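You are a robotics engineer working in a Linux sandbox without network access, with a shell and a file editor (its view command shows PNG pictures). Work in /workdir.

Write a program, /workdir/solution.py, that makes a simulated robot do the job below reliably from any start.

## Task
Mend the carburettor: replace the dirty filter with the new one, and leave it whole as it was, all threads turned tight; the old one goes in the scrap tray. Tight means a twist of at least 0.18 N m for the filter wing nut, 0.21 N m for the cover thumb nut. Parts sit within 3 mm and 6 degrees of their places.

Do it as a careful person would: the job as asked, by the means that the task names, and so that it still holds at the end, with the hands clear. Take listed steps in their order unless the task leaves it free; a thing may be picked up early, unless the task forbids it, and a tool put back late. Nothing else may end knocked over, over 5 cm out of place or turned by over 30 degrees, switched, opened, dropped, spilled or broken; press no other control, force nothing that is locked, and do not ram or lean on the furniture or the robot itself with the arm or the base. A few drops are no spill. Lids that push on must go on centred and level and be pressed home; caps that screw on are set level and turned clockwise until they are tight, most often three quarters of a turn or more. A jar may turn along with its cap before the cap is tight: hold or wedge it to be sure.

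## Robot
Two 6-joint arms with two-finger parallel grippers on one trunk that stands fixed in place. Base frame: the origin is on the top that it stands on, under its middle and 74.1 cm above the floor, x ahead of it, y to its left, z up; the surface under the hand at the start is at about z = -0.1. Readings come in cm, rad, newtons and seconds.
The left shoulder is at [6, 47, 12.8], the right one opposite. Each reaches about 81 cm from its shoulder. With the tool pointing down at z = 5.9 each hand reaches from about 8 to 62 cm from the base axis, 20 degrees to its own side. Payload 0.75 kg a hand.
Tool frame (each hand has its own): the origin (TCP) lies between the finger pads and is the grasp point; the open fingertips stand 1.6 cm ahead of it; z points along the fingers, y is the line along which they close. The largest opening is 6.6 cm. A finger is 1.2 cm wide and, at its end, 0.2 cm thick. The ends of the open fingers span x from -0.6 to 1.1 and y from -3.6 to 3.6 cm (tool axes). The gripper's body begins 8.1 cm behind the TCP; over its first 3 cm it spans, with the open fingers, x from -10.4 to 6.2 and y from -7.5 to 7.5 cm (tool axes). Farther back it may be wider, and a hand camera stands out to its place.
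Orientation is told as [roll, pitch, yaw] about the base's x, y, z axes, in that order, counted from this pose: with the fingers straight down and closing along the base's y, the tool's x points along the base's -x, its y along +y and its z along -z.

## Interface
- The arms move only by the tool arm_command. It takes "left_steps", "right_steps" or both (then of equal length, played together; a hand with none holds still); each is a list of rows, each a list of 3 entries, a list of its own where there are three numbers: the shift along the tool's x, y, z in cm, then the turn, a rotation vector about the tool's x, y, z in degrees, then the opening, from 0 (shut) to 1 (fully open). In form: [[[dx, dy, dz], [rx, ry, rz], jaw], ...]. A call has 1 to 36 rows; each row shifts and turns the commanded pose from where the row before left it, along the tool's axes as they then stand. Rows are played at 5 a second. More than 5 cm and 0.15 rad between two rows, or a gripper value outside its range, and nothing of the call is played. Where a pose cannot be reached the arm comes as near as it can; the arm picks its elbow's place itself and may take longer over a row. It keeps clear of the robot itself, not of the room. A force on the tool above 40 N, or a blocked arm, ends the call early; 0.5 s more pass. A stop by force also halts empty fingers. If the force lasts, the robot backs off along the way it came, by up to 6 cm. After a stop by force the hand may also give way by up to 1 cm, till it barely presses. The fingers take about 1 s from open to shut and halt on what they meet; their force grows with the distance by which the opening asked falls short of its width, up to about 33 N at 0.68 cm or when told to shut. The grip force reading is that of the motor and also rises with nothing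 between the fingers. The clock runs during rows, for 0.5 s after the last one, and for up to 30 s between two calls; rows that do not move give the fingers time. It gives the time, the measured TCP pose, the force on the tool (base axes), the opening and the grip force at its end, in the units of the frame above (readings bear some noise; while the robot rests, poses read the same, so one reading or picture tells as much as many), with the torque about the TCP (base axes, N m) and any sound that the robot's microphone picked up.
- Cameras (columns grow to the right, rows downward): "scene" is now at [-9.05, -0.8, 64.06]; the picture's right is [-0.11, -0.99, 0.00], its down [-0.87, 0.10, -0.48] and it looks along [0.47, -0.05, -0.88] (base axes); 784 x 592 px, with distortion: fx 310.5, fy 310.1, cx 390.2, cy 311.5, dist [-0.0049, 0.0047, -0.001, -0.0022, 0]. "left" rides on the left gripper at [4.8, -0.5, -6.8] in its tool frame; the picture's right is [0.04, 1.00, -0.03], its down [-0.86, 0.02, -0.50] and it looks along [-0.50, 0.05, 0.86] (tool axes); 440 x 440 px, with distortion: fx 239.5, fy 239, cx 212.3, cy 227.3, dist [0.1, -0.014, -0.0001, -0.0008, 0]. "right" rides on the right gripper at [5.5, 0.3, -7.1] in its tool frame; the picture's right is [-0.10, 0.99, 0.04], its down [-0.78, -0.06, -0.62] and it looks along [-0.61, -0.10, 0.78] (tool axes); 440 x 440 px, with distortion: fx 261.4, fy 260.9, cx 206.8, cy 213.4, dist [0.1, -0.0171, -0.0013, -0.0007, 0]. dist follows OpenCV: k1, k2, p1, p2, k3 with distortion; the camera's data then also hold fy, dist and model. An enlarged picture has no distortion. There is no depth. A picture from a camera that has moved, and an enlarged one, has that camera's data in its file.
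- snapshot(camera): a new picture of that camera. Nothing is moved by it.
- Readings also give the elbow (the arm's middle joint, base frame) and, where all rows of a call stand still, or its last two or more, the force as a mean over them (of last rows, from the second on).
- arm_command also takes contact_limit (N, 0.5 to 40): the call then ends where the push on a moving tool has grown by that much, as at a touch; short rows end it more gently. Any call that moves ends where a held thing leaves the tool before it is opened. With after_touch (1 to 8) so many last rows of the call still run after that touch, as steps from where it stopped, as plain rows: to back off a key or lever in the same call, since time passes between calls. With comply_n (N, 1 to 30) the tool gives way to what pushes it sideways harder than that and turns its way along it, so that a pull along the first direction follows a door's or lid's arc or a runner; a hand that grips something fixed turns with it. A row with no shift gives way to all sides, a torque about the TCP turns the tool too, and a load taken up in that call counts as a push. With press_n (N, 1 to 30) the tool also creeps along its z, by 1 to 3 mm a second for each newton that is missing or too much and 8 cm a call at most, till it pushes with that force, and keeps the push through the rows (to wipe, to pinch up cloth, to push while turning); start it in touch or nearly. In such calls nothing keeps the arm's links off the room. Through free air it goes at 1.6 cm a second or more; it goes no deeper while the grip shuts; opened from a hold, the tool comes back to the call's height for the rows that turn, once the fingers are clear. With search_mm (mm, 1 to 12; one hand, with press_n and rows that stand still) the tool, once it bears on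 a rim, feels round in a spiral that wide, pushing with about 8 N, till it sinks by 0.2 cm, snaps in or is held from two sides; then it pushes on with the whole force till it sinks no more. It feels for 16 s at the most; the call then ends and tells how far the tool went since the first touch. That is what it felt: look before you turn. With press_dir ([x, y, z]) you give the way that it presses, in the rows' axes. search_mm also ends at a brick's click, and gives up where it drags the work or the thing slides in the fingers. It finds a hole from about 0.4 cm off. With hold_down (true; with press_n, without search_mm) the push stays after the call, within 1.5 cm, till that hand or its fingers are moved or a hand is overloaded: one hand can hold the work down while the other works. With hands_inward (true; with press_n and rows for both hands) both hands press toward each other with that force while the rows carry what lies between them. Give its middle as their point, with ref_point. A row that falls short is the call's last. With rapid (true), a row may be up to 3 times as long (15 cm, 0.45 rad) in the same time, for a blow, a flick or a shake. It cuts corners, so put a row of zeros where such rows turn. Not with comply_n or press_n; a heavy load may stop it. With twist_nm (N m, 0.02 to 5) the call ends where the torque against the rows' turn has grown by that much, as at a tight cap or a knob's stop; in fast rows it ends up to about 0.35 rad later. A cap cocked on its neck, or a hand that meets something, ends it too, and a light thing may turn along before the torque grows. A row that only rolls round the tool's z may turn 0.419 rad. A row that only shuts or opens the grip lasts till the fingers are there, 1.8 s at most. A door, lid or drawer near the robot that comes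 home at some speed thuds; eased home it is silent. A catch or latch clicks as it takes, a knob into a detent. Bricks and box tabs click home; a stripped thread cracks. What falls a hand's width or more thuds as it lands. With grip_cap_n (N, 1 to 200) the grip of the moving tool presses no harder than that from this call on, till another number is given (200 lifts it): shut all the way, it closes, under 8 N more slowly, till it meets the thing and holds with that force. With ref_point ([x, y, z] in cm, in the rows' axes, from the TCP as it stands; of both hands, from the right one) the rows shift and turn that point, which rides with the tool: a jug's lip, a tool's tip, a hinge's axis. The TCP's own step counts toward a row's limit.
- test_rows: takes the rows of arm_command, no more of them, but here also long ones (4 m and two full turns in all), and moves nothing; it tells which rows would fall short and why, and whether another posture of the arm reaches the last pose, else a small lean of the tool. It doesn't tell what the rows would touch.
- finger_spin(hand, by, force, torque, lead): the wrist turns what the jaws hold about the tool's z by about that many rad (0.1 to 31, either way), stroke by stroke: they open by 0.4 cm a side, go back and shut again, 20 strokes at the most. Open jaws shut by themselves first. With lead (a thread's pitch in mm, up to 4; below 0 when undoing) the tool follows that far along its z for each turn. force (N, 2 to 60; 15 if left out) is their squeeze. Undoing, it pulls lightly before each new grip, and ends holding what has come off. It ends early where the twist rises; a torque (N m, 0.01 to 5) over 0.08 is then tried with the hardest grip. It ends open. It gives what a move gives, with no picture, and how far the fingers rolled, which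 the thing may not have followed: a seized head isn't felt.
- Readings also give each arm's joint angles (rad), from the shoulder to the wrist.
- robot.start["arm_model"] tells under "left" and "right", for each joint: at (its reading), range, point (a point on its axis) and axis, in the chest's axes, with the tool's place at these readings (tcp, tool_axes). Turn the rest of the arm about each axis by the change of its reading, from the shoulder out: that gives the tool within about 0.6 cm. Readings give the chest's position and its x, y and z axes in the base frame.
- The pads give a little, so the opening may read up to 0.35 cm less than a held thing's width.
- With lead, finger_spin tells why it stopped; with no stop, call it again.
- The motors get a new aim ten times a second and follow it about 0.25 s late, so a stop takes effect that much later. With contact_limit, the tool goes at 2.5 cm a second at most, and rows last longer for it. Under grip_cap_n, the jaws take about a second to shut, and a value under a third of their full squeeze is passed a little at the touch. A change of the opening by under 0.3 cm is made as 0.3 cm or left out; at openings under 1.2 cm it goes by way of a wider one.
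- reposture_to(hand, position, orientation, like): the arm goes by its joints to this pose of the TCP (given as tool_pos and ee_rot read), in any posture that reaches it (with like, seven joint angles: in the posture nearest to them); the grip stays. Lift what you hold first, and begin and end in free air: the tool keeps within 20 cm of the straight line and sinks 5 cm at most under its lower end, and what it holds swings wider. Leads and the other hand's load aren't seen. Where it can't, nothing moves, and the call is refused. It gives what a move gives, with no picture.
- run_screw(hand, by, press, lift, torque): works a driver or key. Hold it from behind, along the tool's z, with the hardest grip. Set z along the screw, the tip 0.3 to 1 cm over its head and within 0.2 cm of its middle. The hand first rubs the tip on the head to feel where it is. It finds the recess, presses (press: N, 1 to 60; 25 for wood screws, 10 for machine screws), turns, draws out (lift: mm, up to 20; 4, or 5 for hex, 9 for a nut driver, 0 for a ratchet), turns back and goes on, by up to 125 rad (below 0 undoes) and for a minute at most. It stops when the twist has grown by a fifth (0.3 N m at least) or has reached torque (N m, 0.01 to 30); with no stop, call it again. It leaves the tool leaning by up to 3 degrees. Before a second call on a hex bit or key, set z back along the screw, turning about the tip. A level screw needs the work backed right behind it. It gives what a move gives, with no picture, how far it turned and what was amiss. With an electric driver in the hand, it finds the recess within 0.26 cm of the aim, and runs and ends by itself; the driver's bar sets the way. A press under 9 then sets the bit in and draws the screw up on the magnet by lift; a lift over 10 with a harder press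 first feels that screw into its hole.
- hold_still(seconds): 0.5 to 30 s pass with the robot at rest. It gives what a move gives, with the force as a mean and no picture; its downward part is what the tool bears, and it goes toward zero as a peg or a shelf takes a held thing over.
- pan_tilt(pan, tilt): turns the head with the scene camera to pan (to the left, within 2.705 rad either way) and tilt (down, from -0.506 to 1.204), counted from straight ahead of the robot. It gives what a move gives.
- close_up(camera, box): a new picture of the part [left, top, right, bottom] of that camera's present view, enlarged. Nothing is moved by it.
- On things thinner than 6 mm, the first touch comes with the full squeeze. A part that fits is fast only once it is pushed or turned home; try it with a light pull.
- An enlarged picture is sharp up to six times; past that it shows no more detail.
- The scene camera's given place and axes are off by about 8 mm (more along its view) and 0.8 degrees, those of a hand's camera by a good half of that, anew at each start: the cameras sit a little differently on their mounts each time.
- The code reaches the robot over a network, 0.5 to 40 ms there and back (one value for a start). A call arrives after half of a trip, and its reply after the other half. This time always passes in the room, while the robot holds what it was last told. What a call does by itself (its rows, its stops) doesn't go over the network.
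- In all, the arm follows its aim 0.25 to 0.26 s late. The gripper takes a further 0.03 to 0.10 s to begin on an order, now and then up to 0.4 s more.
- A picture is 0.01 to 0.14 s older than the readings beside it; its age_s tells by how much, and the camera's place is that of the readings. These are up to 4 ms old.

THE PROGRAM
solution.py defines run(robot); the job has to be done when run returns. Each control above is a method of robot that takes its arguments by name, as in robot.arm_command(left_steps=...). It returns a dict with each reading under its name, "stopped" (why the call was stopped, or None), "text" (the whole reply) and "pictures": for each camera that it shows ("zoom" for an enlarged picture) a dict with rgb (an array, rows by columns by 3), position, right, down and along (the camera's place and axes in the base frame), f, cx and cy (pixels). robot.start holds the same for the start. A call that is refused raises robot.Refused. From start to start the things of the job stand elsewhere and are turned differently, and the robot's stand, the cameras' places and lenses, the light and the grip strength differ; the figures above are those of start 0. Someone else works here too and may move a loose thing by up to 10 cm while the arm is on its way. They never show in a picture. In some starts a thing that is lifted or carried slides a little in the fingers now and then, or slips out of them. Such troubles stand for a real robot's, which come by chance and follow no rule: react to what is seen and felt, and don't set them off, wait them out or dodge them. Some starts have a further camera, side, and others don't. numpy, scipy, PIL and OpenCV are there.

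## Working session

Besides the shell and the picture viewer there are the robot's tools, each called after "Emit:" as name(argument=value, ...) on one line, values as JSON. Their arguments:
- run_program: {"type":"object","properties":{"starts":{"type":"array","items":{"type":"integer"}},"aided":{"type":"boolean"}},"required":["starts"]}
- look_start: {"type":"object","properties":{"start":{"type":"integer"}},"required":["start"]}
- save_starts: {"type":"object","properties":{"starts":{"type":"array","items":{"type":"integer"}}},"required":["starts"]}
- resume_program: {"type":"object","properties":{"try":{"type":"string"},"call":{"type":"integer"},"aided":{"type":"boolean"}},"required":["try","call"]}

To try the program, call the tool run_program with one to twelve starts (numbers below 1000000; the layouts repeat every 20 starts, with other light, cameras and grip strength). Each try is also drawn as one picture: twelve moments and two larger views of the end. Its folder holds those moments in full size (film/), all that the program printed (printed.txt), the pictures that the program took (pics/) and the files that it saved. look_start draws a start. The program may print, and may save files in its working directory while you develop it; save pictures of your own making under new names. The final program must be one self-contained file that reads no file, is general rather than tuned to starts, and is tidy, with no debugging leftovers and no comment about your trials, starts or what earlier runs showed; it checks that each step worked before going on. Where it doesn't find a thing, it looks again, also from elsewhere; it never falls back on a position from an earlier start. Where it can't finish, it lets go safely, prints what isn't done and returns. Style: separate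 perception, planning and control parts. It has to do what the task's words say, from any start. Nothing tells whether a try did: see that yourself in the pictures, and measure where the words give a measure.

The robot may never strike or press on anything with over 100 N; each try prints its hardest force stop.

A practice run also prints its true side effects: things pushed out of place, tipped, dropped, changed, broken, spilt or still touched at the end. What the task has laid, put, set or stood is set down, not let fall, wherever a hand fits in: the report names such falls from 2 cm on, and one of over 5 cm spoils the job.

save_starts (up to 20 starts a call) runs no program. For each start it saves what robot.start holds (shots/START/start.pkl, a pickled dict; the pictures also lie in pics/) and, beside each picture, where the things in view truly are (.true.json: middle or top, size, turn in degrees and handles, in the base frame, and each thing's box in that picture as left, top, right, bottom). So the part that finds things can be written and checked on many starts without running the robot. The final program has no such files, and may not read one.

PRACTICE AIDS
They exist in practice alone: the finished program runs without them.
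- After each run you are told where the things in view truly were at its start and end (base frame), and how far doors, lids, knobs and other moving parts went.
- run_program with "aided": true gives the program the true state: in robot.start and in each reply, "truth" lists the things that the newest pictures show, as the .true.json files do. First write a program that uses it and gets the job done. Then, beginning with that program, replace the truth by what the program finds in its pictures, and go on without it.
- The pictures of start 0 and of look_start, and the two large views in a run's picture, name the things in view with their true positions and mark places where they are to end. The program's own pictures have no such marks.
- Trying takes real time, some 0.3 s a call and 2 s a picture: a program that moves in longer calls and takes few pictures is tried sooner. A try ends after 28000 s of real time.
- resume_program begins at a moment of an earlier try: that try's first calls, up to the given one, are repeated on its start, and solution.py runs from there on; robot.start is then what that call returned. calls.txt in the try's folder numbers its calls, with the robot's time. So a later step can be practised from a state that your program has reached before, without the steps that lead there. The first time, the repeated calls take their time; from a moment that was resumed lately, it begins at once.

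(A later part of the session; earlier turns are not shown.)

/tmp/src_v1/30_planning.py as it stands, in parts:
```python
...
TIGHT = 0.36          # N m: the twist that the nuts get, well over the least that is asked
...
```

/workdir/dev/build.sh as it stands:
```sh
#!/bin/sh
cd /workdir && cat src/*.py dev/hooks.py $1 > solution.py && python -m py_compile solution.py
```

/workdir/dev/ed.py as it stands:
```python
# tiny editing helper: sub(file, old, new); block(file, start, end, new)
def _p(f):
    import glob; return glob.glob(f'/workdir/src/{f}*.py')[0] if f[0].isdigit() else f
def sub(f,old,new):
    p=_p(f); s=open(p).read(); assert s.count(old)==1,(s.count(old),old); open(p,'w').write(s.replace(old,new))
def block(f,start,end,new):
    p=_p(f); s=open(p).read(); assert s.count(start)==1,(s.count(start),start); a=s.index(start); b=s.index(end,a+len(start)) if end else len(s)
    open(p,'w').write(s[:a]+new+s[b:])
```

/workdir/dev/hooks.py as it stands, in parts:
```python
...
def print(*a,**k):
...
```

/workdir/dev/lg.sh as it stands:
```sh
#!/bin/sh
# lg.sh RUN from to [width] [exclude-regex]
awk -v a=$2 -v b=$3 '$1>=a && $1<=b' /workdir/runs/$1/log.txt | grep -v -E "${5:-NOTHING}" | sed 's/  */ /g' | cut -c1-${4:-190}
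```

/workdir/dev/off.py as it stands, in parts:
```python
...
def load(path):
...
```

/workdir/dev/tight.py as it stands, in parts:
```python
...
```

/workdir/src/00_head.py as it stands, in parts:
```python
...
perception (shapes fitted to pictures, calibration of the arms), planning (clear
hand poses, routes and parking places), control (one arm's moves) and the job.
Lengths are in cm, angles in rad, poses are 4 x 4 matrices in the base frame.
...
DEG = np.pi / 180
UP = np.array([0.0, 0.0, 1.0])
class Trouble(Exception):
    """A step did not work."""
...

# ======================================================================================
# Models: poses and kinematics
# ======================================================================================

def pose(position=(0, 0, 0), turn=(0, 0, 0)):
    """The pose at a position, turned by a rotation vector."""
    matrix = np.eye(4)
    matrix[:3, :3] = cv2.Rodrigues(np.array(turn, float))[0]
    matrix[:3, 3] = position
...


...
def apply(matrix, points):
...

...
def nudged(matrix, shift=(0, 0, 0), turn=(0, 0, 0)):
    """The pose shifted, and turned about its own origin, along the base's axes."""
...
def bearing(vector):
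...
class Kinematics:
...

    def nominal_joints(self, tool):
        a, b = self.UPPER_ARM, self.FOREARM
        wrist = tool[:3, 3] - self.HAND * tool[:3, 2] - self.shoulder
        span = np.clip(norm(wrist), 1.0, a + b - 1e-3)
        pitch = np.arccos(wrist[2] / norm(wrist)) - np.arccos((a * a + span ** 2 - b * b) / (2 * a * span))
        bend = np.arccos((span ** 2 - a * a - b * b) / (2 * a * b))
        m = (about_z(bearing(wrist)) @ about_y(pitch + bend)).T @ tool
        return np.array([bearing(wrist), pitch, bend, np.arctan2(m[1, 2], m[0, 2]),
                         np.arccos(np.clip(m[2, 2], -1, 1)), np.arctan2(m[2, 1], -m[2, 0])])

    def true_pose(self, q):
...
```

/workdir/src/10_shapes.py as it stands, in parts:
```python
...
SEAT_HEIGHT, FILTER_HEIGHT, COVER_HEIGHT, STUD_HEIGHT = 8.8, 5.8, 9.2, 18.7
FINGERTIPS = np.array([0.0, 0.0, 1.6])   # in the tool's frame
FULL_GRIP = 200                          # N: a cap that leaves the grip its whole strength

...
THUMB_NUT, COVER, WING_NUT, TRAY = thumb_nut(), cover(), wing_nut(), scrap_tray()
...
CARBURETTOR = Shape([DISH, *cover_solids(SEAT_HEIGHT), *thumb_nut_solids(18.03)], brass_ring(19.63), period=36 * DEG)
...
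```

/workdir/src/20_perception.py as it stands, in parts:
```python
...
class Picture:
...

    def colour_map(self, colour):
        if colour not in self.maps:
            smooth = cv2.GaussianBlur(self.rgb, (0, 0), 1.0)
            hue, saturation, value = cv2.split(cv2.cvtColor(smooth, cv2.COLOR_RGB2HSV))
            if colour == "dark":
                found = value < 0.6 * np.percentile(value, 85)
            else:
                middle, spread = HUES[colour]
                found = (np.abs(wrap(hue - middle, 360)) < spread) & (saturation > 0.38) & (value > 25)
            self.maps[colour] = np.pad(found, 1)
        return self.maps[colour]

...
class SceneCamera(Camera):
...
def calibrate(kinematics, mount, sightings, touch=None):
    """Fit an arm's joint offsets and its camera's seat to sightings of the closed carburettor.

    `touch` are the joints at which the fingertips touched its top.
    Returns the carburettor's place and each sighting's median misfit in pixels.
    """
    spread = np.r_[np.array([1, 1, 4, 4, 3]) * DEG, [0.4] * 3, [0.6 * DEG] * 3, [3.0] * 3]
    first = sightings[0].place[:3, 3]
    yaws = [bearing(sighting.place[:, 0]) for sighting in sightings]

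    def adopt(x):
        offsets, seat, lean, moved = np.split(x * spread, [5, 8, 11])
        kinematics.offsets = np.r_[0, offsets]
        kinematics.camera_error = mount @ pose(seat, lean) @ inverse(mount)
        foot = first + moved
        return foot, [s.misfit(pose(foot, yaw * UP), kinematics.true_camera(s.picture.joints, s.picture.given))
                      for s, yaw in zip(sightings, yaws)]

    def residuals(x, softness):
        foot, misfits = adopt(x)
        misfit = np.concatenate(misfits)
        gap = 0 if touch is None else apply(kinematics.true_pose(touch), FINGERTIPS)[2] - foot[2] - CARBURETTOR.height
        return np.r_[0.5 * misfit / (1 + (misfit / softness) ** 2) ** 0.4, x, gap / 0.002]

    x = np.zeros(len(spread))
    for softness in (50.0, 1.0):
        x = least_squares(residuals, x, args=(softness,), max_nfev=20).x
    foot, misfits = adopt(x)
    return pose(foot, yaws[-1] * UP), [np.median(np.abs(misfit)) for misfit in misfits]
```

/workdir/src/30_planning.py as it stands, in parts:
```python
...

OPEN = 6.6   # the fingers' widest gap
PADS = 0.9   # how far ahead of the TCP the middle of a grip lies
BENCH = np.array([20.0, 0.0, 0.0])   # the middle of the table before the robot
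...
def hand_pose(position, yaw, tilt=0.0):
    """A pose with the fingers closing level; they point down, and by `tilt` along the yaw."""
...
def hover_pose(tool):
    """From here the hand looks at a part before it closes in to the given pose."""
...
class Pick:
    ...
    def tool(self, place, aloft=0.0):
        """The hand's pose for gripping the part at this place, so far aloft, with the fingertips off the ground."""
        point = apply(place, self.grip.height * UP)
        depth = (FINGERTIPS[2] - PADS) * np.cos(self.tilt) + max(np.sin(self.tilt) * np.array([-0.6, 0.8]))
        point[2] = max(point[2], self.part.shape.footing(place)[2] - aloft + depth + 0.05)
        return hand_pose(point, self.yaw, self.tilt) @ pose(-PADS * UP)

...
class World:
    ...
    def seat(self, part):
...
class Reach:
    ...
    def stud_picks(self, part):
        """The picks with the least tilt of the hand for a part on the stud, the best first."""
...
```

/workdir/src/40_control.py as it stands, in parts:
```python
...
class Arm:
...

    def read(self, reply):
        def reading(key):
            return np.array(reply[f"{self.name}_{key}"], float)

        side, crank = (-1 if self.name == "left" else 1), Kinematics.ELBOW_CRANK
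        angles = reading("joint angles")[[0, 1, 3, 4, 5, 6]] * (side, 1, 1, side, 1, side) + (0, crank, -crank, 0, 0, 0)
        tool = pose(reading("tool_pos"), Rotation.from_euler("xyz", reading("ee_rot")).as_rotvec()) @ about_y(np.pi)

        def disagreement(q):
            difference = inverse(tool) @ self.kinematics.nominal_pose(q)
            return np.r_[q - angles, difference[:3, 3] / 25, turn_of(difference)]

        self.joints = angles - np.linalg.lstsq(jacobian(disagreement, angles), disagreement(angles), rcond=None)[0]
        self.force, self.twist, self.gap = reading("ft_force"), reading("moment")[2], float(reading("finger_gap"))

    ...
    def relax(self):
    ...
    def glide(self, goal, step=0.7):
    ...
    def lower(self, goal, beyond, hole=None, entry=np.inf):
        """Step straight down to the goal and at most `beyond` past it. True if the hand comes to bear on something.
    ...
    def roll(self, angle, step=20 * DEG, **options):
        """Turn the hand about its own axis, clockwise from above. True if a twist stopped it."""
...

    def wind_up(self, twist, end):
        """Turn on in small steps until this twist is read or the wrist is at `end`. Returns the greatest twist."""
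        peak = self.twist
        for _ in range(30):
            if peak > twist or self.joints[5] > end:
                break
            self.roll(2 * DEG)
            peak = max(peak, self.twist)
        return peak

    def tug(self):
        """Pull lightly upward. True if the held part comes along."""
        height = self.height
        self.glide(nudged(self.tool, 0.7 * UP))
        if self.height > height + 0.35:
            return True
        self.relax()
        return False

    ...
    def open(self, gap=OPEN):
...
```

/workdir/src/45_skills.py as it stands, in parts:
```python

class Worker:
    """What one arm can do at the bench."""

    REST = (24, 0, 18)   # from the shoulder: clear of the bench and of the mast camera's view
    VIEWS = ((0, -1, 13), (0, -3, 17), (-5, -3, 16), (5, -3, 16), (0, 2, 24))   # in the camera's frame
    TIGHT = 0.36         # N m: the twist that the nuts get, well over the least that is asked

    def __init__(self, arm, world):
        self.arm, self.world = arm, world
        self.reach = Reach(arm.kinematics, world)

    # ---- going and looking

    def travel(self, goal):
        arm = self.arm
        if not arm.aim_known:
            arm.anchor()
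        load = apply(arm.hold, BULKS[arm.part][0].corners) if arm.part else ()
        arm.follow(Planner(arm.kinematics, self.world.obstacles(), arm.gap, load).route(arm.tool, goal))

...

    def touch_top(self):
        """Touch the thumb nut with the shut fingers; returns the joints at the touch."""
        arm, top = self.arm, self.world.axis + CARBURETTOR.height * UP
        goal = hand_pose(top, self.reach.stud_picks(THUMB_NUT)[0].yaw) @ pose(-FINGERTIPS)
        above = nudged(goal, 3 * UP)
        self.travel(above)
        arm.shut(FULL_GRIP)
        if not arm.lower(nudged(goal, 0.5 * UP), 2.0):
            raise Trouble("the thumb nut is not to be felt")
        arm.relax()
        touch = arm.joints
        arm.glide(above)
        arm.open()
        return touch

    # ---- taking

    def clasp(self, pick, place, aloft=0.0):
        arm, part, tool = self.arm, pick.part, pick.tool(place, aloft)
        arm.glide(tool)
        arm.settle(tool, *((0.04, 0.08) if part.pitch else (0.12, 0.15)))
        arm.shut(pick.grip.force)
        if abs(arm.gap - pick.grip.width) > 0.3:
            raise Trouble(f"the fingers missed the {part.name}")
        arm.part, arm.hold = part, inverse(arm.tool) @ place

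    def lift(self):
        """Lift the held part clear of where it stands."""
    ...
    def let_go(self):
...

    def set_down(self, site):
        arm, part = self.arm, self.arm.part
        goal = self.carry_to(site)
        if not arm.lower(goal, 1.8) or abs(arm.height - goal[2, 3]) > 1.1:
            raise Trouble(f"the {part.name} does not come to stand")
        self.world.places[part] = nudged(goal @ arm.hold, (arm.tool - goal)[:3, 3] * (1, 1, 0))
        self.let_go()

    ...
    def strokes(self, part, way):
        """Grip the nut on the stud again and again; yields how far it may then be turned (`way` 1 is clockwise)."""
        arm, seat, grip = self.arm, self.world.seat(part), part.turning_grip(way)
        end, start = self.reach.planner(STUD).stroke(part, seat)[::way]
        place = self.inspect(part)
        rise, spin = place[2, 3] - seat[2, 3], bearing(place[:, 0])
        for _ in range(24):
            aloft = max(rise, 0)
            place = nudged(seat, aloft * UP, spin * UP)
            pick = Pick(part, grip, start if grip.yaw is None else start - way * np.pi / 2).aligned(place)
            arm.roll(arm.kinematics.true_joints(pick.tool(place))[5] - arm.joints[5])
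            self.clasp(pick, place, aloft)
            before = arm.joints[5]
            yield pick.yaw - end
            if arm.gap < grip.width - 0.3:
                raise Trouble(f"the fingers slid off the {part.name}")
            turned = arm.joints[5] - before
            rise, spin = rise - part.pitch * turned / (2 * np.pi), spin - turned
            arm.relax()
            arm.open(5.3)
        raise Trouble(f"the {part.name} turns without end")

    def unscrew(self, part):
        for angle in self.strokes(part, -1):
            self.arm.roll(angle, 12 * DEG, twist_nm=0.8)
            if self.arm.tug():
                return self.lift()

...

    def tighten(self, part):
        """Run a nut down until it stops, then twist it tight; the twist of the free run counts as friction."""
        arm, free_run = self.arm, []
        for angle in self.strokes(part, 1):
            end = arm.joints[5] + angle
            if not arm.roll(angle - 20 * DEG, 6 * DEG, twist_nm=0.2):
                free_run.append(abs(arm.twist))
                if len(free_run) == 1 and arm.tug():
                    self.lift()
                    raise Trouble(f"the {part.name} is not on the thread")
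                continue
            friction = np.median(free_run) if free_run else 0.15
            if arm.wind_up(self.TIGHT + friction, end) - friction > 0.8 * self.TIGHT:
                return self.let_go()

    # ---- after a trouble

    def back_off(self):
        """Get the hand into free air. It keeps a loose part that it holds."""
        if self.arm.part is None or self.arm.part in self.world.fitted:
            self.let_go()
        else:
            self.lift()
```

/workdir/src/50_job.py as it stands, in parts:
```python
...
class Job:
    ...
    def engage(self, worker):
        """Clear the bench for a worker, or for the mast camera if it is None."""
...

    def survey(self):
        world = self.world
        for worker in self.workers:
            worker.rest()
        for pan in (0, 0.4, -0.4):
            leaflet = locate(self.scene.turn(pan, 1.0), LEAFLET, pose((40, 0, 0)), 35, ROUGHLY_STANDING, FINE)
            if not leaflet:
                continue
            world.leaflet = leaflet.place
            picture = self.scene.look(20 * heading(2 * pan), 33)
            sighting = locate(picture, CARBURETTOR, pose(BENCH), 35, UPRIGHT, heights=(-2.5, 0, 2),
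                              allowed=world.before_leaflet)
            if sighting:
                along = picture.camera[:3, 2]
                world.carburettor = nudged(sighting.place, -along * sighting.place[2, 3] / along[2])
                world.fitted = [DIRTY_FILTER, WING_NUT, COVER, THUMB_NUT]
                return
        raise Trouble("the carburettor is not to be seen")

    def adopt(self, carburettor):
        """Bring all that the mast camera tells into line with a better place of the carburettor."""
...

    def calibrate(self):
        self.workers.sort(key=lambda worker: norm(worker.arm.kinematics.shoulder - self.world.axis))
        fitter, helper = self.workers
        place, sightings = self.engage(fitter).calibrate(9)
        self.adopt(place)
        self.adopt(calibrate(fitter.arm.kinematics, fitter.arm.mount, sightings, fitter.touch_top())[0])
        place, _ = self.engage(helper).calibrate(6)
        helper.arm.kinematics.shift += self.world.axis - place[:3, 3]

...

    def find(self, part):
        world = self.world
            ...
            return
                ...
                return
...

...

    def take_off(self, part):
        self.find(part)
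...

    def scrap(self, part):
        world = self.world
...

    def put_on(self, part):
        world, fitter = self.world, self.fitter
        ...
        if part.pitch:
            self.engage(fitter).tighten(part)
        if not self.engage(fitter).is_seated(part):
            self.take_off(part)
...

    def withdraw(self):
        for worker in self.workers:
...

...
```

```bash
cd /workdir && cp -r src backup/src_044 && python - <<'E'
import pickle,glob,numpy as np
for run in sorted(glob.glob('runs/04[12]_*'))+sorted(glob.glob('runs/03[0-6]_*')):
    try: P=pickle.load(open(run+'/plays.pkl','rb'))
    except Exception as e: continue
    T=next((p[9] for p in P if 'cover thumb nut' in p[9] and any('cover' in k and 'nut' not in k for k in p[9])),None)
    if T is None: continue
    c=[k for k in T if 'cover' in k and 'nut' not in k][0]
    print(run[5:],round(T['cover thumb nut'][0][2]-T[c][0][2],2),T['cover thumb nut'][1]-T[c][1],end=' | ')
E
grep -n -A8 touch_top runs/042_start155/log.txt | cut -c1-200 | head -20; grep -n "clasp" runs/042_start146/log.txt | head -3;  sh dev/lg.sh 042_start146 0 2000 200 | grep -A14 "tighten wing" | head -30
```

```text
041_start154 5.5 141.0 | 041_start170 5.6 237.0 | 042_start146 5.4 0.0 | 042_start147 5.5 239.0 | 042_start151 5.5 181.0 | 042_start153 5.5 169.0 | 042_start155 5.4 0.0 | 042_start156 5.5 224.0 | 042_start157 5.5 63.0 | 042_start158 5.4 156.0 | 042_start159 5.5 211.0 | 042_start160 5.5 271.0 | 042_start168 5.5 -50.0 | 042_start172 5.5 144.0 | 030_start124 5.4 115.0 | 030_start125 5.6 237.0 | 030_start126 5.4 0.0 | 030_start127 5.5 239.0 | 030_start128 5.5 -50.0 | 030_start132 5.5 144.0 | 031_start127 -3.8 17.0 | 032_start117 5.5 63.0 | 032_start126 5.4 0.0 | 033_start140 5.5 271.0 | 033_start141 5.6 219.0 | 033_start142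 5.4 0.0 | 033_start143 5.4 0.0 | 033_start144 5.4 115.0 | 033_start145 5.6 237.0 | 033_start148 5.5 -50.0 | 033_start149 5.5 83.0 | 033_start150 5.6 237.0 | 033_start152 5.5 144.0 | 034_start152 -3.5 37.0 | 035_start140 -3.8 255.0 | 036_start140 -3.8 255.0 | 31:  32   97  touch_top
32-  35  110   . shut (1) | l [0.06 -0.01 23.26] y-54 t 0.3 F [5.3 -7.2 3.6] M 0.07 gap 0.00
33-  46  118   . lower (11) True | l [0.06 0.01 20.31] y-54 t 0.5 F [-0.3 2.8 10.] M -0.03 gap 0.00
34-  49  123  calib [0. -0. -0.61 -1.13 0.44 2.17] [0.56 0.36 -0.17] [31.21 12.45 -0.2] [0.42 0.55 0.41 0.51 0.61 0.6 1.04 0.51 0.44]
35-  49  123  adopt [31.21 12.45 -0.2] yaw 164 lean [0. 0.]
36-  50  130  calibrate 6
37-  53  139   locate[0.2s] #53 CARBURETTOR 0.58 d [-0.77 -0.35 0.97] [30.44 12.09 0.78] yaw 177 lean [1.35 0.41]
38-  53  139   calib [0. -0.07 -0.05 -0.64 -0.92 -0.42] [0.01 -0.01 -0.] [31.21 12.33 1.04] [0.72]
39-  55  142   locate[0.3s] #55 CARBURETTOR none
 491 747 tighten wing nut
 494 760 locate[0.3s] #494 WING_NUT 0.55 d [0.03 0.02 0.62] [22.67 11.57 14.4] yaw 157 lean [-0.01 0.04]
 495 761 . roll (1) False | l [-0.03 0.01 20.55] y-46 t 0.2 F [1.7 -2.1 1.1] M -0.11 gap 6.55
 502 767 . settle (6) | l [0.02 -0.05 15.56] y-45 t 0.0 F [0.3 -1. -0.7] M 0.01 gap 6.55
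 503 769 . shut (1) | l [-0.01 0.05 15.55] y-45 t -0.3 F [0.6 -0.2 -0.6] M -0.07 gap 1.39
 504 776 . roll (1) False | l [-0.07 0.1 15.48] y-204 t 0.3 F [1.2 -2.9 -0.7] M 0.11 gap 1.39 foot [-0.1 0.15 15.15] <T wing [22.9, 12.0, 15.5] y-1 t0>
 506 778 . tug (2) False | l [-0.06 0.1 15.5] y-204 t 0.4 F [-0.3 -0.2 0.5] M 0.00 gap 1.39 foot [-0.09 0.15 15.17]
 509 782 . roll (1) False | l [-0.07 0.05 15.5] y-25 t -0.5 F [0.1 -0.6 -0.7] M -0.08 gap 5.28
 510 783 . settle (0) | l [0.01 0. 15.67] y-24 t -0.0 F [3.1 -7.4 1.9] M -0.09 gap 5.28
 511 784 . shut (1) | l [0.04 0.04 15.67] y-24 t -0.0 F [2. -5.3 -0.5] M -0.03 gap 1.39
 512 794 . roll (1) False | l [-0.13 0.13 15.59] y-204 t 0.2 F [2. -4.5 0.5] M 0.14 gap 1.39 foot [-0.09 0.16 15.09] <T wing [22.9, 12.0, 15.5] y179 t0>
 515 798 . roll (1) False | l [-0.1 0.07 15.61] y-24 t -0.1 F [1.7 -1.1 0.5] M -0.07 gap 5.28
 522 803 . settle (6) | l [-0. 0.04 15.59] y-24 t -0.2 F [-0.2 1.5 -2.5] M -0.05 gap 5.28
 523 805 . shut (1) | l [-0.02 0.07 15.6] y-24 t -0.3 F [-1.5 1. 0.2] M 0.05 gap 1.39
 524 813 . roll (1) False | l [-0.02 0.08 15.53] y-204 t 0.4 F [-1.9 2.6 0.4] M 0.10 gap 1.39 foot [-0.04 0.16 15.03] <T wing [22.9, 12.0, 15.4] y-1 t0>
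```

```bash
cd /workdir && python - <<'E'
exec(open('dev/ed.py').read())
sub('10','''FINGERTIPS = np.array([0.0, 0.0, 1.6])   # in the tool's frame
''','''COVER_DECK = SEAT_HEIGHT + 7.6           # the height of the flat round the cover's knob
FINGERTIPS = np.array([0.0, 0.0, 1.6])   # in the tool's frame
OPEN, AJAR = 6.6, 5.3                    # the fingers' widest gap, and one that keeps them over the filter
''')
sub('30','''OPEN = 6.6   # the fingers' widest gap
''','')
sub('30','depth + 0.05)','depth + 0.15)')
sub('20','''    `touch` are the joints at which the fingertips touched its top.''','''    `touch` are the joints at which the fingers, ajar, touched the cover's deck.''')
sub('20','''    def residuals(x, softness):
        foot, misfits = adopt(x)
        misfit = np.concatenate(misfits)
        gap = 0 if touch is None else apply(kinematics.true_pose(touch), FINGERTIPS)[2] - foot[2] - CARBURETTOR.height
''','''    def residuals(x, softness):
        foot, misfits = adopt(x)
        misfit = np.concatenate(misfits)
        gap = 0 if touch is None else apply(kinematics.true_pose(touch), tips)[:, 2].min() - foot[2] - COVER_DECK
''')
sub('20','''    first = sightings[0].place[:3, 3]
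''','''    first, tips = sightings[0].place[:3, 3], FINGERTIPS + np.outer((-0.5, 0.5), (0, AJAR, 0))
''')
block('45','    def touch_top(self):','    # ---- taking','''    def touch_cover(self):
        """Touch the cover's deck with a finger on either side of its knob; returns the joints at the touch."""
        arm, deck = self.arm, self.world.axis + COVER_DECK * UP
        goal = hand_pose(deck, self.reach.stud_picks(THUMB_NUT)[0].yaw) @ pose(-FINGERTIPS)
        self.travel(nudged(goal, 5 * UP))
        arm.open(AJAR)
        arm.glide(nudged(goal, 2.5 * UP))
        if not arm.lower(nudged(goal, 0.5 * UP), 2.0):
            raise Trouble("the cover is not to be felt")
        arm.relax()
        touch = arm.joints
        arm.glide(hover_pose(goal))
        arm.open()
        return touch

''')
sub('50','fitter.touch_top()','fitter.touch_cover()')
sub('45','''        rise, spin = place[2, 3] - seat[2, 3], bearing(place[:, 0])
        for _ in range(24):
            aloft''','''        rise, spin = place[2, 3] - seat[2, 3], bearing(place[:, 0])
        for _ in range(28):
            arm.open(AJAR)
            aloft''')
sub('45','''            arm.relax()
            arm.open(5.3)
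''','''            arm.relax()
''')
block('40','    def wind_up(self','    def tug(self','''    def wind_up(self, twist, end):
        """Turn on in small steps until this twist lasts or the wrist is at `end`.

        Returns the greatest twist that was read at two steps running.
        """
        lasting, last = 0.0, self.twist
        for _ in range(20):
            if lasting > twist or self.joints[5] > end:
                break
            self.roll((1 if last > twist else 2) * DEG)
            lasting, last = max(lasting, min(last, self.twist)), self.twist
        return lasting

''')
block('45','    def tighten(self','    # ---- after a trouble','''    def tighten(self, part):
        """Run a nut down until it stops, then twist it tight with two grips running. Returns the twist that it bore.

        What is read while the nut runs free counts as friction.
        """
        arm, free_run, borne = self.arm, [], [0.0]
        for angle in self.strokes(part, 1):
            end = arm.joints[5] + angle
            if borne[-1] > self.TIGHT or arm.roll(angle - 20 * DEG, 6 * DEG, twist_nm=0.2):
                friction = np.median(free_run) if free_run else 0.15
                borne.append(arm.wind_up(self.AIMED_TWIST + friction, end) - friction)
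                if min(borne[-2:]) > self.TIGHT:
                    self.let_go()
                    return borne[-1]
            else:
                free_run.append(abs(arm.twist))
                if len(free_run) == 1 and arm.tug():
                    self.lift()
                    raise Trouble(f"the {part.name} is not on the thread")

''')
sub('45','''    TIGHT = 0.36         # N m: the twist that the nuts get, well over the least that is asked
''','''    TIGHT, AIMED_TWIST = 0.28, 0.34   # N m, with room for the reading's error over the least that is asked
''')
sub('50','''            self.engage(fitter).tighten(part)
''','''            print(f"The {part.name} bears a twist of {self.engage(fitter).tighten(part):.2f} N m.")
''')
E
sh dev/build.sh && grep -n "OPEN\b" src/*.py
```

```text
src/10_shapes.py:119:OPEN, AJAR = 6.6, 5.3                    # the fingers' widest gap, and one that keeps them over the filter
src/30_planning.py:191:    def __init__(self, kinematics, obstacles, gap=OPEN, load=()):
src/40_control.py:212:    def open(self, gap=OPEN):
src/40_control.py:213:        self.part, self.jaw = None, min(gap / OPEN, 1.0)
```

Emit:
run_program(starts=[155,170], aided=true)

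```text
start 155: the program ran to its end; ended at 1279 s after 790 calls; force stops 0; side effects: none; picture: runs/045_start155/film.png
truly, at the start (base frame, cm): new filter middle [31.8, -5.3, 2.6], turned -74.0 degrees; filter cover middle [31.4, 12.7, 13.1], turned -87.0 degrees; cover thumb nut middle [31.4, 12.7, 18.5], turned -87.0 degrees; scrap tray top [26.9, -16.8, 0.1], turned -101.0 degrees; scrap tray middle [26.9, -16.8, 1.3], turned -101.0 degrees; leaflet middle [54.3, 22.9, 13.0], turned -86.0 degrees
truly, at the end (base frame, cm): new filter middle [31.4, 12.8, 11.4], turned -27.0 degrees; filter cover middle [31.4, 12.6, 13.1], turned -89.0 degrees; cover thumb nut middle [31.4, 12.7, 18.5], turned 111.0 degrees; dirty filter middle [26.7, -17.3, 3.0], turned -86.0 degrees; scrap tray top [27.0, -17.0, 0.1], turned -101.0 degrees; leaflet middle [54.3, 22.9, 13.0], turned -86.0 degrees; scrap tray middle [27.0, -17.0, 1.3], turned -101.0 degrees
The wing nut bears a twist of 0.36 N m.
The thumb nut bears a twist of 0.44 N m.
Done.
peak 21 cpu 32 ['612:the cover slipped from the fingers']

start 170: the program ran to its end; ended at 1346 s after 757 calls; force stops 0; side effects: none; picture: runs/045_start170/film.png
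truly, at the start (base frame, cm): new filter middle [31.0, 4.5, 2.1], turned 163.0 degrees; filter cover middle [20.6, 7.1, 12.6], turned -92.0 degrees; cover thumb nut middle [20.6, 7.1, 18.2], turned 145.0 degrees; scrap tray top [14.9, -8.4, -0.4], turned 109.0 degrees; leaflet middle [49.0, -1.1, 12.5], turned -83.0 degrees
truly, at the end (base frame, cm): new filter middle [20.7, 7.0, 10.9], turned 112.0 degrees; filter cover middle [20.7, 7.1, 12.6], turned -91.0 degrees; cover thumb nut middle [20.6, 7.1, 18.0], turned 115.0 degrees; dirty filter middle [15.2, -8.5, 2.5], turned -142.0 degrees
The wing nut bears a twist of 0.40 N m.
The thumb nut bears a twist of 0.42 N m.
Done.
peak 22 cpu 77
```

```bash
cd /workdir && python dev/tight.py '045_*' | cut -c1-200; grep -A4 touch_cover runs/045_start*/log.txt | cut -c1-200; sh dev/lg.sh 045_start155 0 2000 170 'settle|shut|gap 5' | grep -A34 "tighten wing"
```

```text
155 wing fr 0.08 0/0:-0.12 1/0:0.33 3/0:0.32 4/1:0.42 7/3:0.47 7/3:0.04 F [-0.1 -0.2  0.5] gap 1.39 1.41
155 wing fr 0.08 0/0:0.11 1/0:0.35 5/1:0.35 9/1:0.41 11/1:0.50 11/1:0.01 F [ 1.2 -0.7  0. ] gap 1.41 1.5
155 thum fr 0.09 0/0:-0.37 0/0:0.48 1/1:0.50 0/1:-0.06 F [-3.7  2.6  0.4] gap 3.06 3.06
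155 thum fr 0.09 0/0:-0.07 3/0:0.25 9/0:0.19 15/0:0.30 20/1:0.59 19/1:-0.06 F [ 2.  -6.6  4. ] gap 3.08 2.86
170 wing fr 0.09 0/0:-0.12 3/0:0.38 7/1:0.37 11/1:0.38 14/2:0.44 13/2:0.02 F [-1.2 -2.9  4.8] gap 1.41 1.47
170 wing fr 0.09 0/0:0.09 1/1:0.49 2/1:0.51 1/1:0.02 F [0.3 0.4 0.4] gap 1.47 1.47
170 thum fr 0.12 0/0:-0.29 0/0:0.34 4/3:0.47 5/3:0.43 8/6:0.50 8/6:-0.08 F [-1.5  0.1  0.7] gap 2.86 2.86
170 thum fr 0.12 0/0:-0.01 1/1:0.54 2/1:0.56 1/1:-0.03 F [-0.6 -0.2 -0.4] gap 2.86 2.86
runs/045_start155/log.txt:  30   94  touch_cover
runs/045_start155/log.txt-  44  115   . lower (10) True | l [0.01 -0.02 17.16] y-54 t 0.5 F [-1.1 1.2 10.7] M 0.00 gap 5.28
runs/045_start155/log.txt-  47  119  calib [0. -0.03 -0.52 -1.2 0.43 2.16] [0.59 0.37 -0.18] [31.17 12.46 -0.19] [0.56 0.56 2.36 0.56 0.64 0.75 0.52 0.87 0.49]
runs/045_start155/log.txt-  47  119  adopt [31.17 12.46 -0.19] yaw 133 lean [0. 0.]
runs/045_start155/log.txt-  48  126  calibrate 6
--
runs/045_start170/log.txt:  34  123  touch_cover
runs/045_start170/log.txt-  47  137   . lower (10) True | l [-0.02 -0.03 17.11] y-70 t 0.2 F [0.5 -1.5 8.3] M 0.00 gap 5.30
runs/045_start170/log.txt-  50  141  calib [0. 0.25 -0.28 -1.71 -0.11 2.13] [-0.63 -0.38 -0.59] [20.44 6.8 -0.83] [0.46 0.86 0.53 0.84 0.7 0.77 0.4 0.47 0.46] <T cover [20.6, 7.0, 12.6] y-92 t0>
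runs/045_start170/log.txt-  50  141  adopt [20.44 6.8 -0.83] yaw -159 lean [0. 0.]
runs/045_start170/log.txt-  51  149  calibrate 6
 484 763 tighten wing nut <T wing [31.4, 12.7, 15.8] y170 t0>
 487 776 locate[0.2s] #487 WING_NUT 0.62 d [0.04 -0.04 0.68] [31.21 12.42 15.09] yaw 169 lean [-0. 0.01]
 492 788 . roll (1) False | l [0.12 -0.03 15.61] y-193 t -0.1 F [1.4 -1.4 0.2] M 0.08 gap 1.39 foot [0.12 -0.01 15.24] <T wing [31.4, 12.7, 15.7] y10 t0>
 494 789 . tug (2) False | l [0.1 -0.03 15.63] y-193 t 0.1 F [1.8 -2.7 -1.7] M 0.02 gap 1.39 foot [0.11 -0.01 15.25]
 504 806 . roll (1) False | l [0.1 -0.05 15.61] y-193 t -0.1 F [0.4 0.1 -0.2] M 0.12 gap 1.39 foot [0.12 -0.06 15.15] <T wing [31.4, 12.7, 15.7] y-170 t0>
 510 819 . roll (1) False | l [0.13 -0.04 15.57] y-193 t -0.3 F [5.1 -7. -1.6] M 0.08 gap 1.39 foot [0.13 -0.06 15.09] <T wing [31.4, 12.7, 15.6] y10 t0>
 523 838 . roll (1) False | l [0.12 -0.04 15.62] y-193 t -0.1 F [-2. 3.6 -1.3] M 0.09 gap 1.39 foot [0.14 -0.05 15.05] <T wing [31.4, 12.7, 15.5] y-169 t0>
 530 853 . roll (1) False | l [0.15 -0.05 15.49] y-193 t -0.3 F [2.6 -2.6 0.] M 0.08 gap 1.39 foot [0.11 -0.05 14.99] <T wing [31.4, 12.7, 15.5] y11 t0>
 539 871 . roll (1) False | l [0.08 -0.03 15.42] y-193 t -0.1 F [-2.2 3.2 0.1] M 0.08 gap 1.39 foot [0.14 -0.04 14.93] <T wing [31.4, 12.7, 15.4] y-169 t0>
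 548 887 . roll (1) False | l [0.12 -0.04 15.38] y-193 t -0.2 F [0.9 0.2 0.4] M 0.08 gap 1.39 foot [0.12 -0.04 14.84] <T wing [31.4, 12.7, 15.3] y10 t0>
 554 901 . roll (1) False | l [0.16 -0.05 15.34] y-193 t -0.2 F [3.9 -4.4 -1.] M 0.13 gap 1.39 foot [0.13 -0.07 14.81] <T wing [31.4, 12.7, 15.3] y-169 t0>
 560 916 . roll (1) False | l [0.12 -0.02 15.29] y-193 t -0.1 F [-0.1 -0.2 -6.6] M 0.11 gap 1.39 foot [0.13 -0.03 14.74] <T wing [31.4, 12.7, 15.2] y11 t0>
 566 932 . roll (1) False | l [0.16 -0.04 15.31] y-193 t -0.2 F [0.3 -1.2 -6.3] M 0.13 gap 1.39 foot [0.15 -0.03 14.72] <T new f [31.4, 12.6, 11.4] y-26 t0> <T wing [31.4
 575 944 STOP stopped in row 12 (left hand): the torque grew by the amount asked; the commanded pose is now the measured one
 575 944 . roll (1) True | l [0.06 0.01 15.47] y-78 t -0.0 F [-1.1 0.5 0.4] M -0.12 gap 1.39 foot [0.04 0.1 14.64] <T wing [31.4, 12.7, 15.1] y127 t0>
 580 948 . wind_up (5) 0.46 | l [0.05 0.05 15.47] y-85 t -0.1 F [-0.1 -0.2 0.5] M 0.47 gap 1.41 foot [0.04 0.15 14.64] <T wing [31.4, 12.7, 15.1] y124 t0>
 598 964 . wind_up (7) 0.45 | l [0.09 0.16 15.34] y84 t 0.1 F [1.2 -0.7 0.] M 0.50 gap 1.50 foot [0.02 0.1 14.63] <T wing [31.4, 12.7, 15.1] y123 t0>
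 601 968 is_seated wing nut
 602 969 . anchor (1) | l [0.08 0.03 20.38] y84 t -0.1 F [-1.4 0. -4.] M 0.07 gap 6.60
 605 979 locate[0.3s] #605 WING_NUT 0.68 d [0.04 -0.01 0.1] [31.21 12.44 14.51] yaw 122 lean [0. 0.01]
 605 979 put_on cover
 605 979 fetch cover Site[31.17 12.46 8.61] y0 (left)
 605 979 take Pick(cover w3.9 y-28 t0)
 607 985 locate[0.0s] #607 COVER 0.90 d [-0.1 0.02 0.08] [26.95 36.02 -0.11] yaw -0 lean [0.4 -0.21]
 607 985 locate[0.3s] #607 COVER 0.41 d [0.44 0.3 -0.02] [22.89 36.3 4.09] yaw 174 lean [86.09 -3.8] v
 611 992 fit Site[31.17 12.46 8.61] y-54 <T cover [27.0, 36.1, 7.3] y-61 t0>
 611 992 slip_on Site[31.17 12.46 8.61] y-54 0.35
 612 994 STOP stopped in row 4 (left hand): the held thing left the tool; the commanded pose is now the measured one
 612 994 !! travel Dropped the cover slipped from the fingers <T cover [27.3, 36.3, 4.3] y-62 t0>
 612 994 back_off
 616 999 . anchor (1) | l [-4.14 23.46 23.04] y-28 t 0.6 F [-2.4 0.6 -4.] M 0.06 gap 6.60
 618 1002 locate[0.6s] #618 TRAY 0.90 d [0.04 -0.27 0.02] [26.43 -17.41 -0.15] yaw 79 lean [1.36 -0.54]
 619 1002 locate[0.7s] #619 THUMB_NUT 0.74 d [-0.53 -0.1 0.01] [17.44 26.92 -0.18] yaw -62 lean [-0. -0.01]
 620 1002 locate[0.1s] #620 DIRTY_FILTER 0.81 d [-0.27 -0.31 0.02] [26.17 -17.76 0.04] yaw 6 lean [-0.09 -0.47]
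 620 1002 put_on cover
```

```bash
cd /workdir && python - <<'E'
import pickle,glob,numpy as np
# unwrapped turn of each nut against the stud, start -> end
for run in sorted(glob.glob('runs/045_*'))+sorted(glob.glob('runs/042_*')):
    P=pickle.load(open(run+'/plays.pkl','rb'))
    out=[]
    c=next(p[9]['filter cover'] for p in P if 'filter cover' in p[9])
    for k in ('filter wing nut','cover thumb nut'):
        S=[p[9][k] for p in P if k in p[9]]
        out.append(f"{k[-9:]}: z {S[0][0][2]-c[0][2]:.1f} y {(S[0][1]-c[1])%360:.0f} -> z {S[-1][0][2]-c[0][2]:.1f} y {(S[-1][1]-c[1])%360:.0f}")
    print(run[5:],*out,sep=' | ')
E
```

```text
045_start155 |  wing nut: z 2.0 y 0 -> z 2.0 y 210 | thumb nut: z 5.4 y 0 -> z 5.4 y 198
045_start170 |  wing nut: z 2.1 y 0 -> z 2.1 y 153 | thumb nut: z 5.6 y 237 -> z 5.4 y 207
042_start146 |  wing nut: z 2.0 y 0 -> z 2.0 y 202 | thumb nut: z 5.4 y 0 -> z 5.4 y 255
042_start147 |  wing nut: z 2.1 y 254 -> z 2.0 y 202 | thumb nut: z 5.5 y 239 -> z 5.4 y 167
042_start151 |  wing nut: z 2.0 y 0 -> z 2.0 y 205 | thumb nut: z 5.5 y 181 -> z 5.4 y 167
042_start153 |  wing nut: z 2.1 y 236 -> z 2.0 y 203 | thumb nut: z 5.5 y 169 -> z 5.4 y 42
042_start155 |  wing nut: z 2.0 y 0 -> z 2.1 y 145 | thumb nut: z 5.4 y 0 -> z 5.4 y 225
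042_start156 |  wing nut: z 2.0 y 0 -> z 2.0 y 212 | thumb nut: z 5.5 y 224 -> z 5.4 y 131
042_start157 |  wing nut: z 2.1 y 207 -> z 2.0 y 200 | thumb nut: z 5.5 y 63 -> z 5.4 y 27
042_start158 |  wing nut: z 2.0 y 0 -> z 2.0 y 211 | thumb nut: z 5.4 y 156 -> z 5.4 y 84
042_start159 |  wing nut: z 2.0 y 0 -> z 2.0 y 203 | thumb nut: z 5.5 y 211 -> z 5.4 y 168
042_start160 |  wing nut: z 2.1 y 0 -> z 2.1 y 211 | thumb nut: z 5.5 y 271 -> z 5.4 y 350
042_start168 |  wing nut: z 2.1 y 0 -> z 2.1 y 155 | thumb nut: z 5.5 y 310 -> z 5.4 y 237
042_start172 |  wing nut: z 2.0 y 0 -> z 2.0 y 4 | thumb nut: z 5.5 y 144 -> z 5.4 y 98
```

```bash
cd /workdir && cat > dev/lint.py <<'E'
import ast,glob,collections,re
s=''.join(open(f).read() for f in sorted(glob.glob('/workdir/src/*.py'))); t=ast.parse(s)
use=collections.Counter()
for n in ast.walk(t):
    if isinstance(n,ast.Name) and isinstance(n.ctx,ast.Load): use[n.id]+=1
    if isinstance(n,ast.Attribute) and isinstance(n.ctx,ast.Load): use[n.attr]+=1
for n in ast.walk(t):
    nm=n.name if isinstance(n,(ast.FunctionDef,ast.ClassDef)) else n.id if isinstance(n,ast.Name) and isinstance(n.ctx,ast.Store) else n.attr if isinstance(n,ast.Attribute) and isinstance(n.ctx,ast.Store) else (n.asname or n.name) if isinstance(n,ast.alias) else None
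    if nm and not use[nm] and nm not in ('_','__init__','run'): print('unused',nm,getattr(n,'lineno',''))
    if isinstance(n,ast.FunctionDef):
        loads={x.id for x in ast.walk(n) if isinstance(x,ast.Name) and isinstance(x.ctx,ast.Load)}
        for a in [a.arg for a in n.args.args]+[x.id for x in ast.walk(n) if isinstance(x,ast.Name) and isinstance(x.ctx,ast.Store)]:
            if a not in loads and a not in ('self','_'): print('unused local',a,'in',n.name)
        if n.end_lineno-n.lineno>28: print('long',n.name,n.end_lineno-n.lineno)
        if n.end_lineno-n.lineno>6 and not ast.get_docstring(n) and n.name!='__init__': print('nodoc',n.name,end='; ')
for i,l in enumerate(s.splitlines(),1):
    if len(l)>120 or l!=l.rstrip(): print('line',i,len(l))
print(len(s.splitlines()),'lines')
E
python dev/lint.py
```

```text
nodoc wing_nut; nodoc nominal_joints; nodoc colour_map; nodoc read; nodoc clasp; nodoc survey; nodoc calibrate; nodoc find; nodoc take_off; nodoc scrap; nodoc put_on; 1784 lines
```

```bash
cd /workdir && python - <<'E'
exec(open('dev/ed.py').read())
def doc(f,sig,text,ind=8): sub(f,sig+'\n',sig+'\n'+' '*ind+'"""'+text+'"""\n')
doc('00','    def nominal_joints(self, tool):','The joints for a pose of the tool, with the elbow up.')
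doc('20','    def colour_map(self, colour):','Which pixels have this colour.')
doc('40','    def read(self, reply):',"Take over the readings of a reply; the tool's pose sharpens the rounded joint angles.")
doc('45','    def clasp(self, pick, place, aloft=0.0):','Close in on a part and grip it; the gap of the fingers tells whether they have it.')
doc('45','    def travel(self, goal):','Go to a pose by a way that is clear for the hand and for what it holds.')
doc('45','    def set_down(self, site):','Lower the held part until it stands at the site, then let go of it.')
doc('45','    def unscrew(self, part):','Turn a nut back until it comes along with a light pull, and lift it off.')
doc('50','    def survey(self):',"Find the leaflet and the carburettor with the mast camera.")
doc('50','    def calibrate(self):','Calibrate both arms on the carburettor: by sight, and its height by touch.')
doc('50','    def find(self, part):','Seek a thing whose place is not known: on the stud if it was lost there, then all over the bench.')
doc('50','    def take_off(self, part):','Take a part off the stud and stand it on the table.')
doc('50','    def scrap(self, part):','Stand a part in the scrap tray.')
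doc('50','    def put_on(self, part):','Fit a part on the stud, tight if it is a nut, and see that it sits on its seat.')
doc('50','    def withdraw(self):','Set down whatever is still held and take the hands clear.')
sub('45','''

class Worker:
''','''

# ======================================================================================
# Control: looking, taking, putting and screwing
# ======================================================================================

class Worker:
''')
sub('00',"control (one arm's moves) and the job.","control (an arm's moves and skills) and the job.")
E
head -8 src/00_head.py; python dev/lint.py; sh dev/build.sh
```

```text
"""Change the air filter of a mower carburettor with a two-armed robot.

The file has five parts: models (the arms' kinematics and the things' shapes),
perception (shapes fitted to pictures, calibration of the arms), planning (clear
hand poses, routes and parking places), control (an arm's moves and skills) and the job.
Lengths are in cm, angles in rad, poses are 4 x 4 matrices in the base frame.
"""
import itertools
nodoc wing_nut; 1802 lines
```

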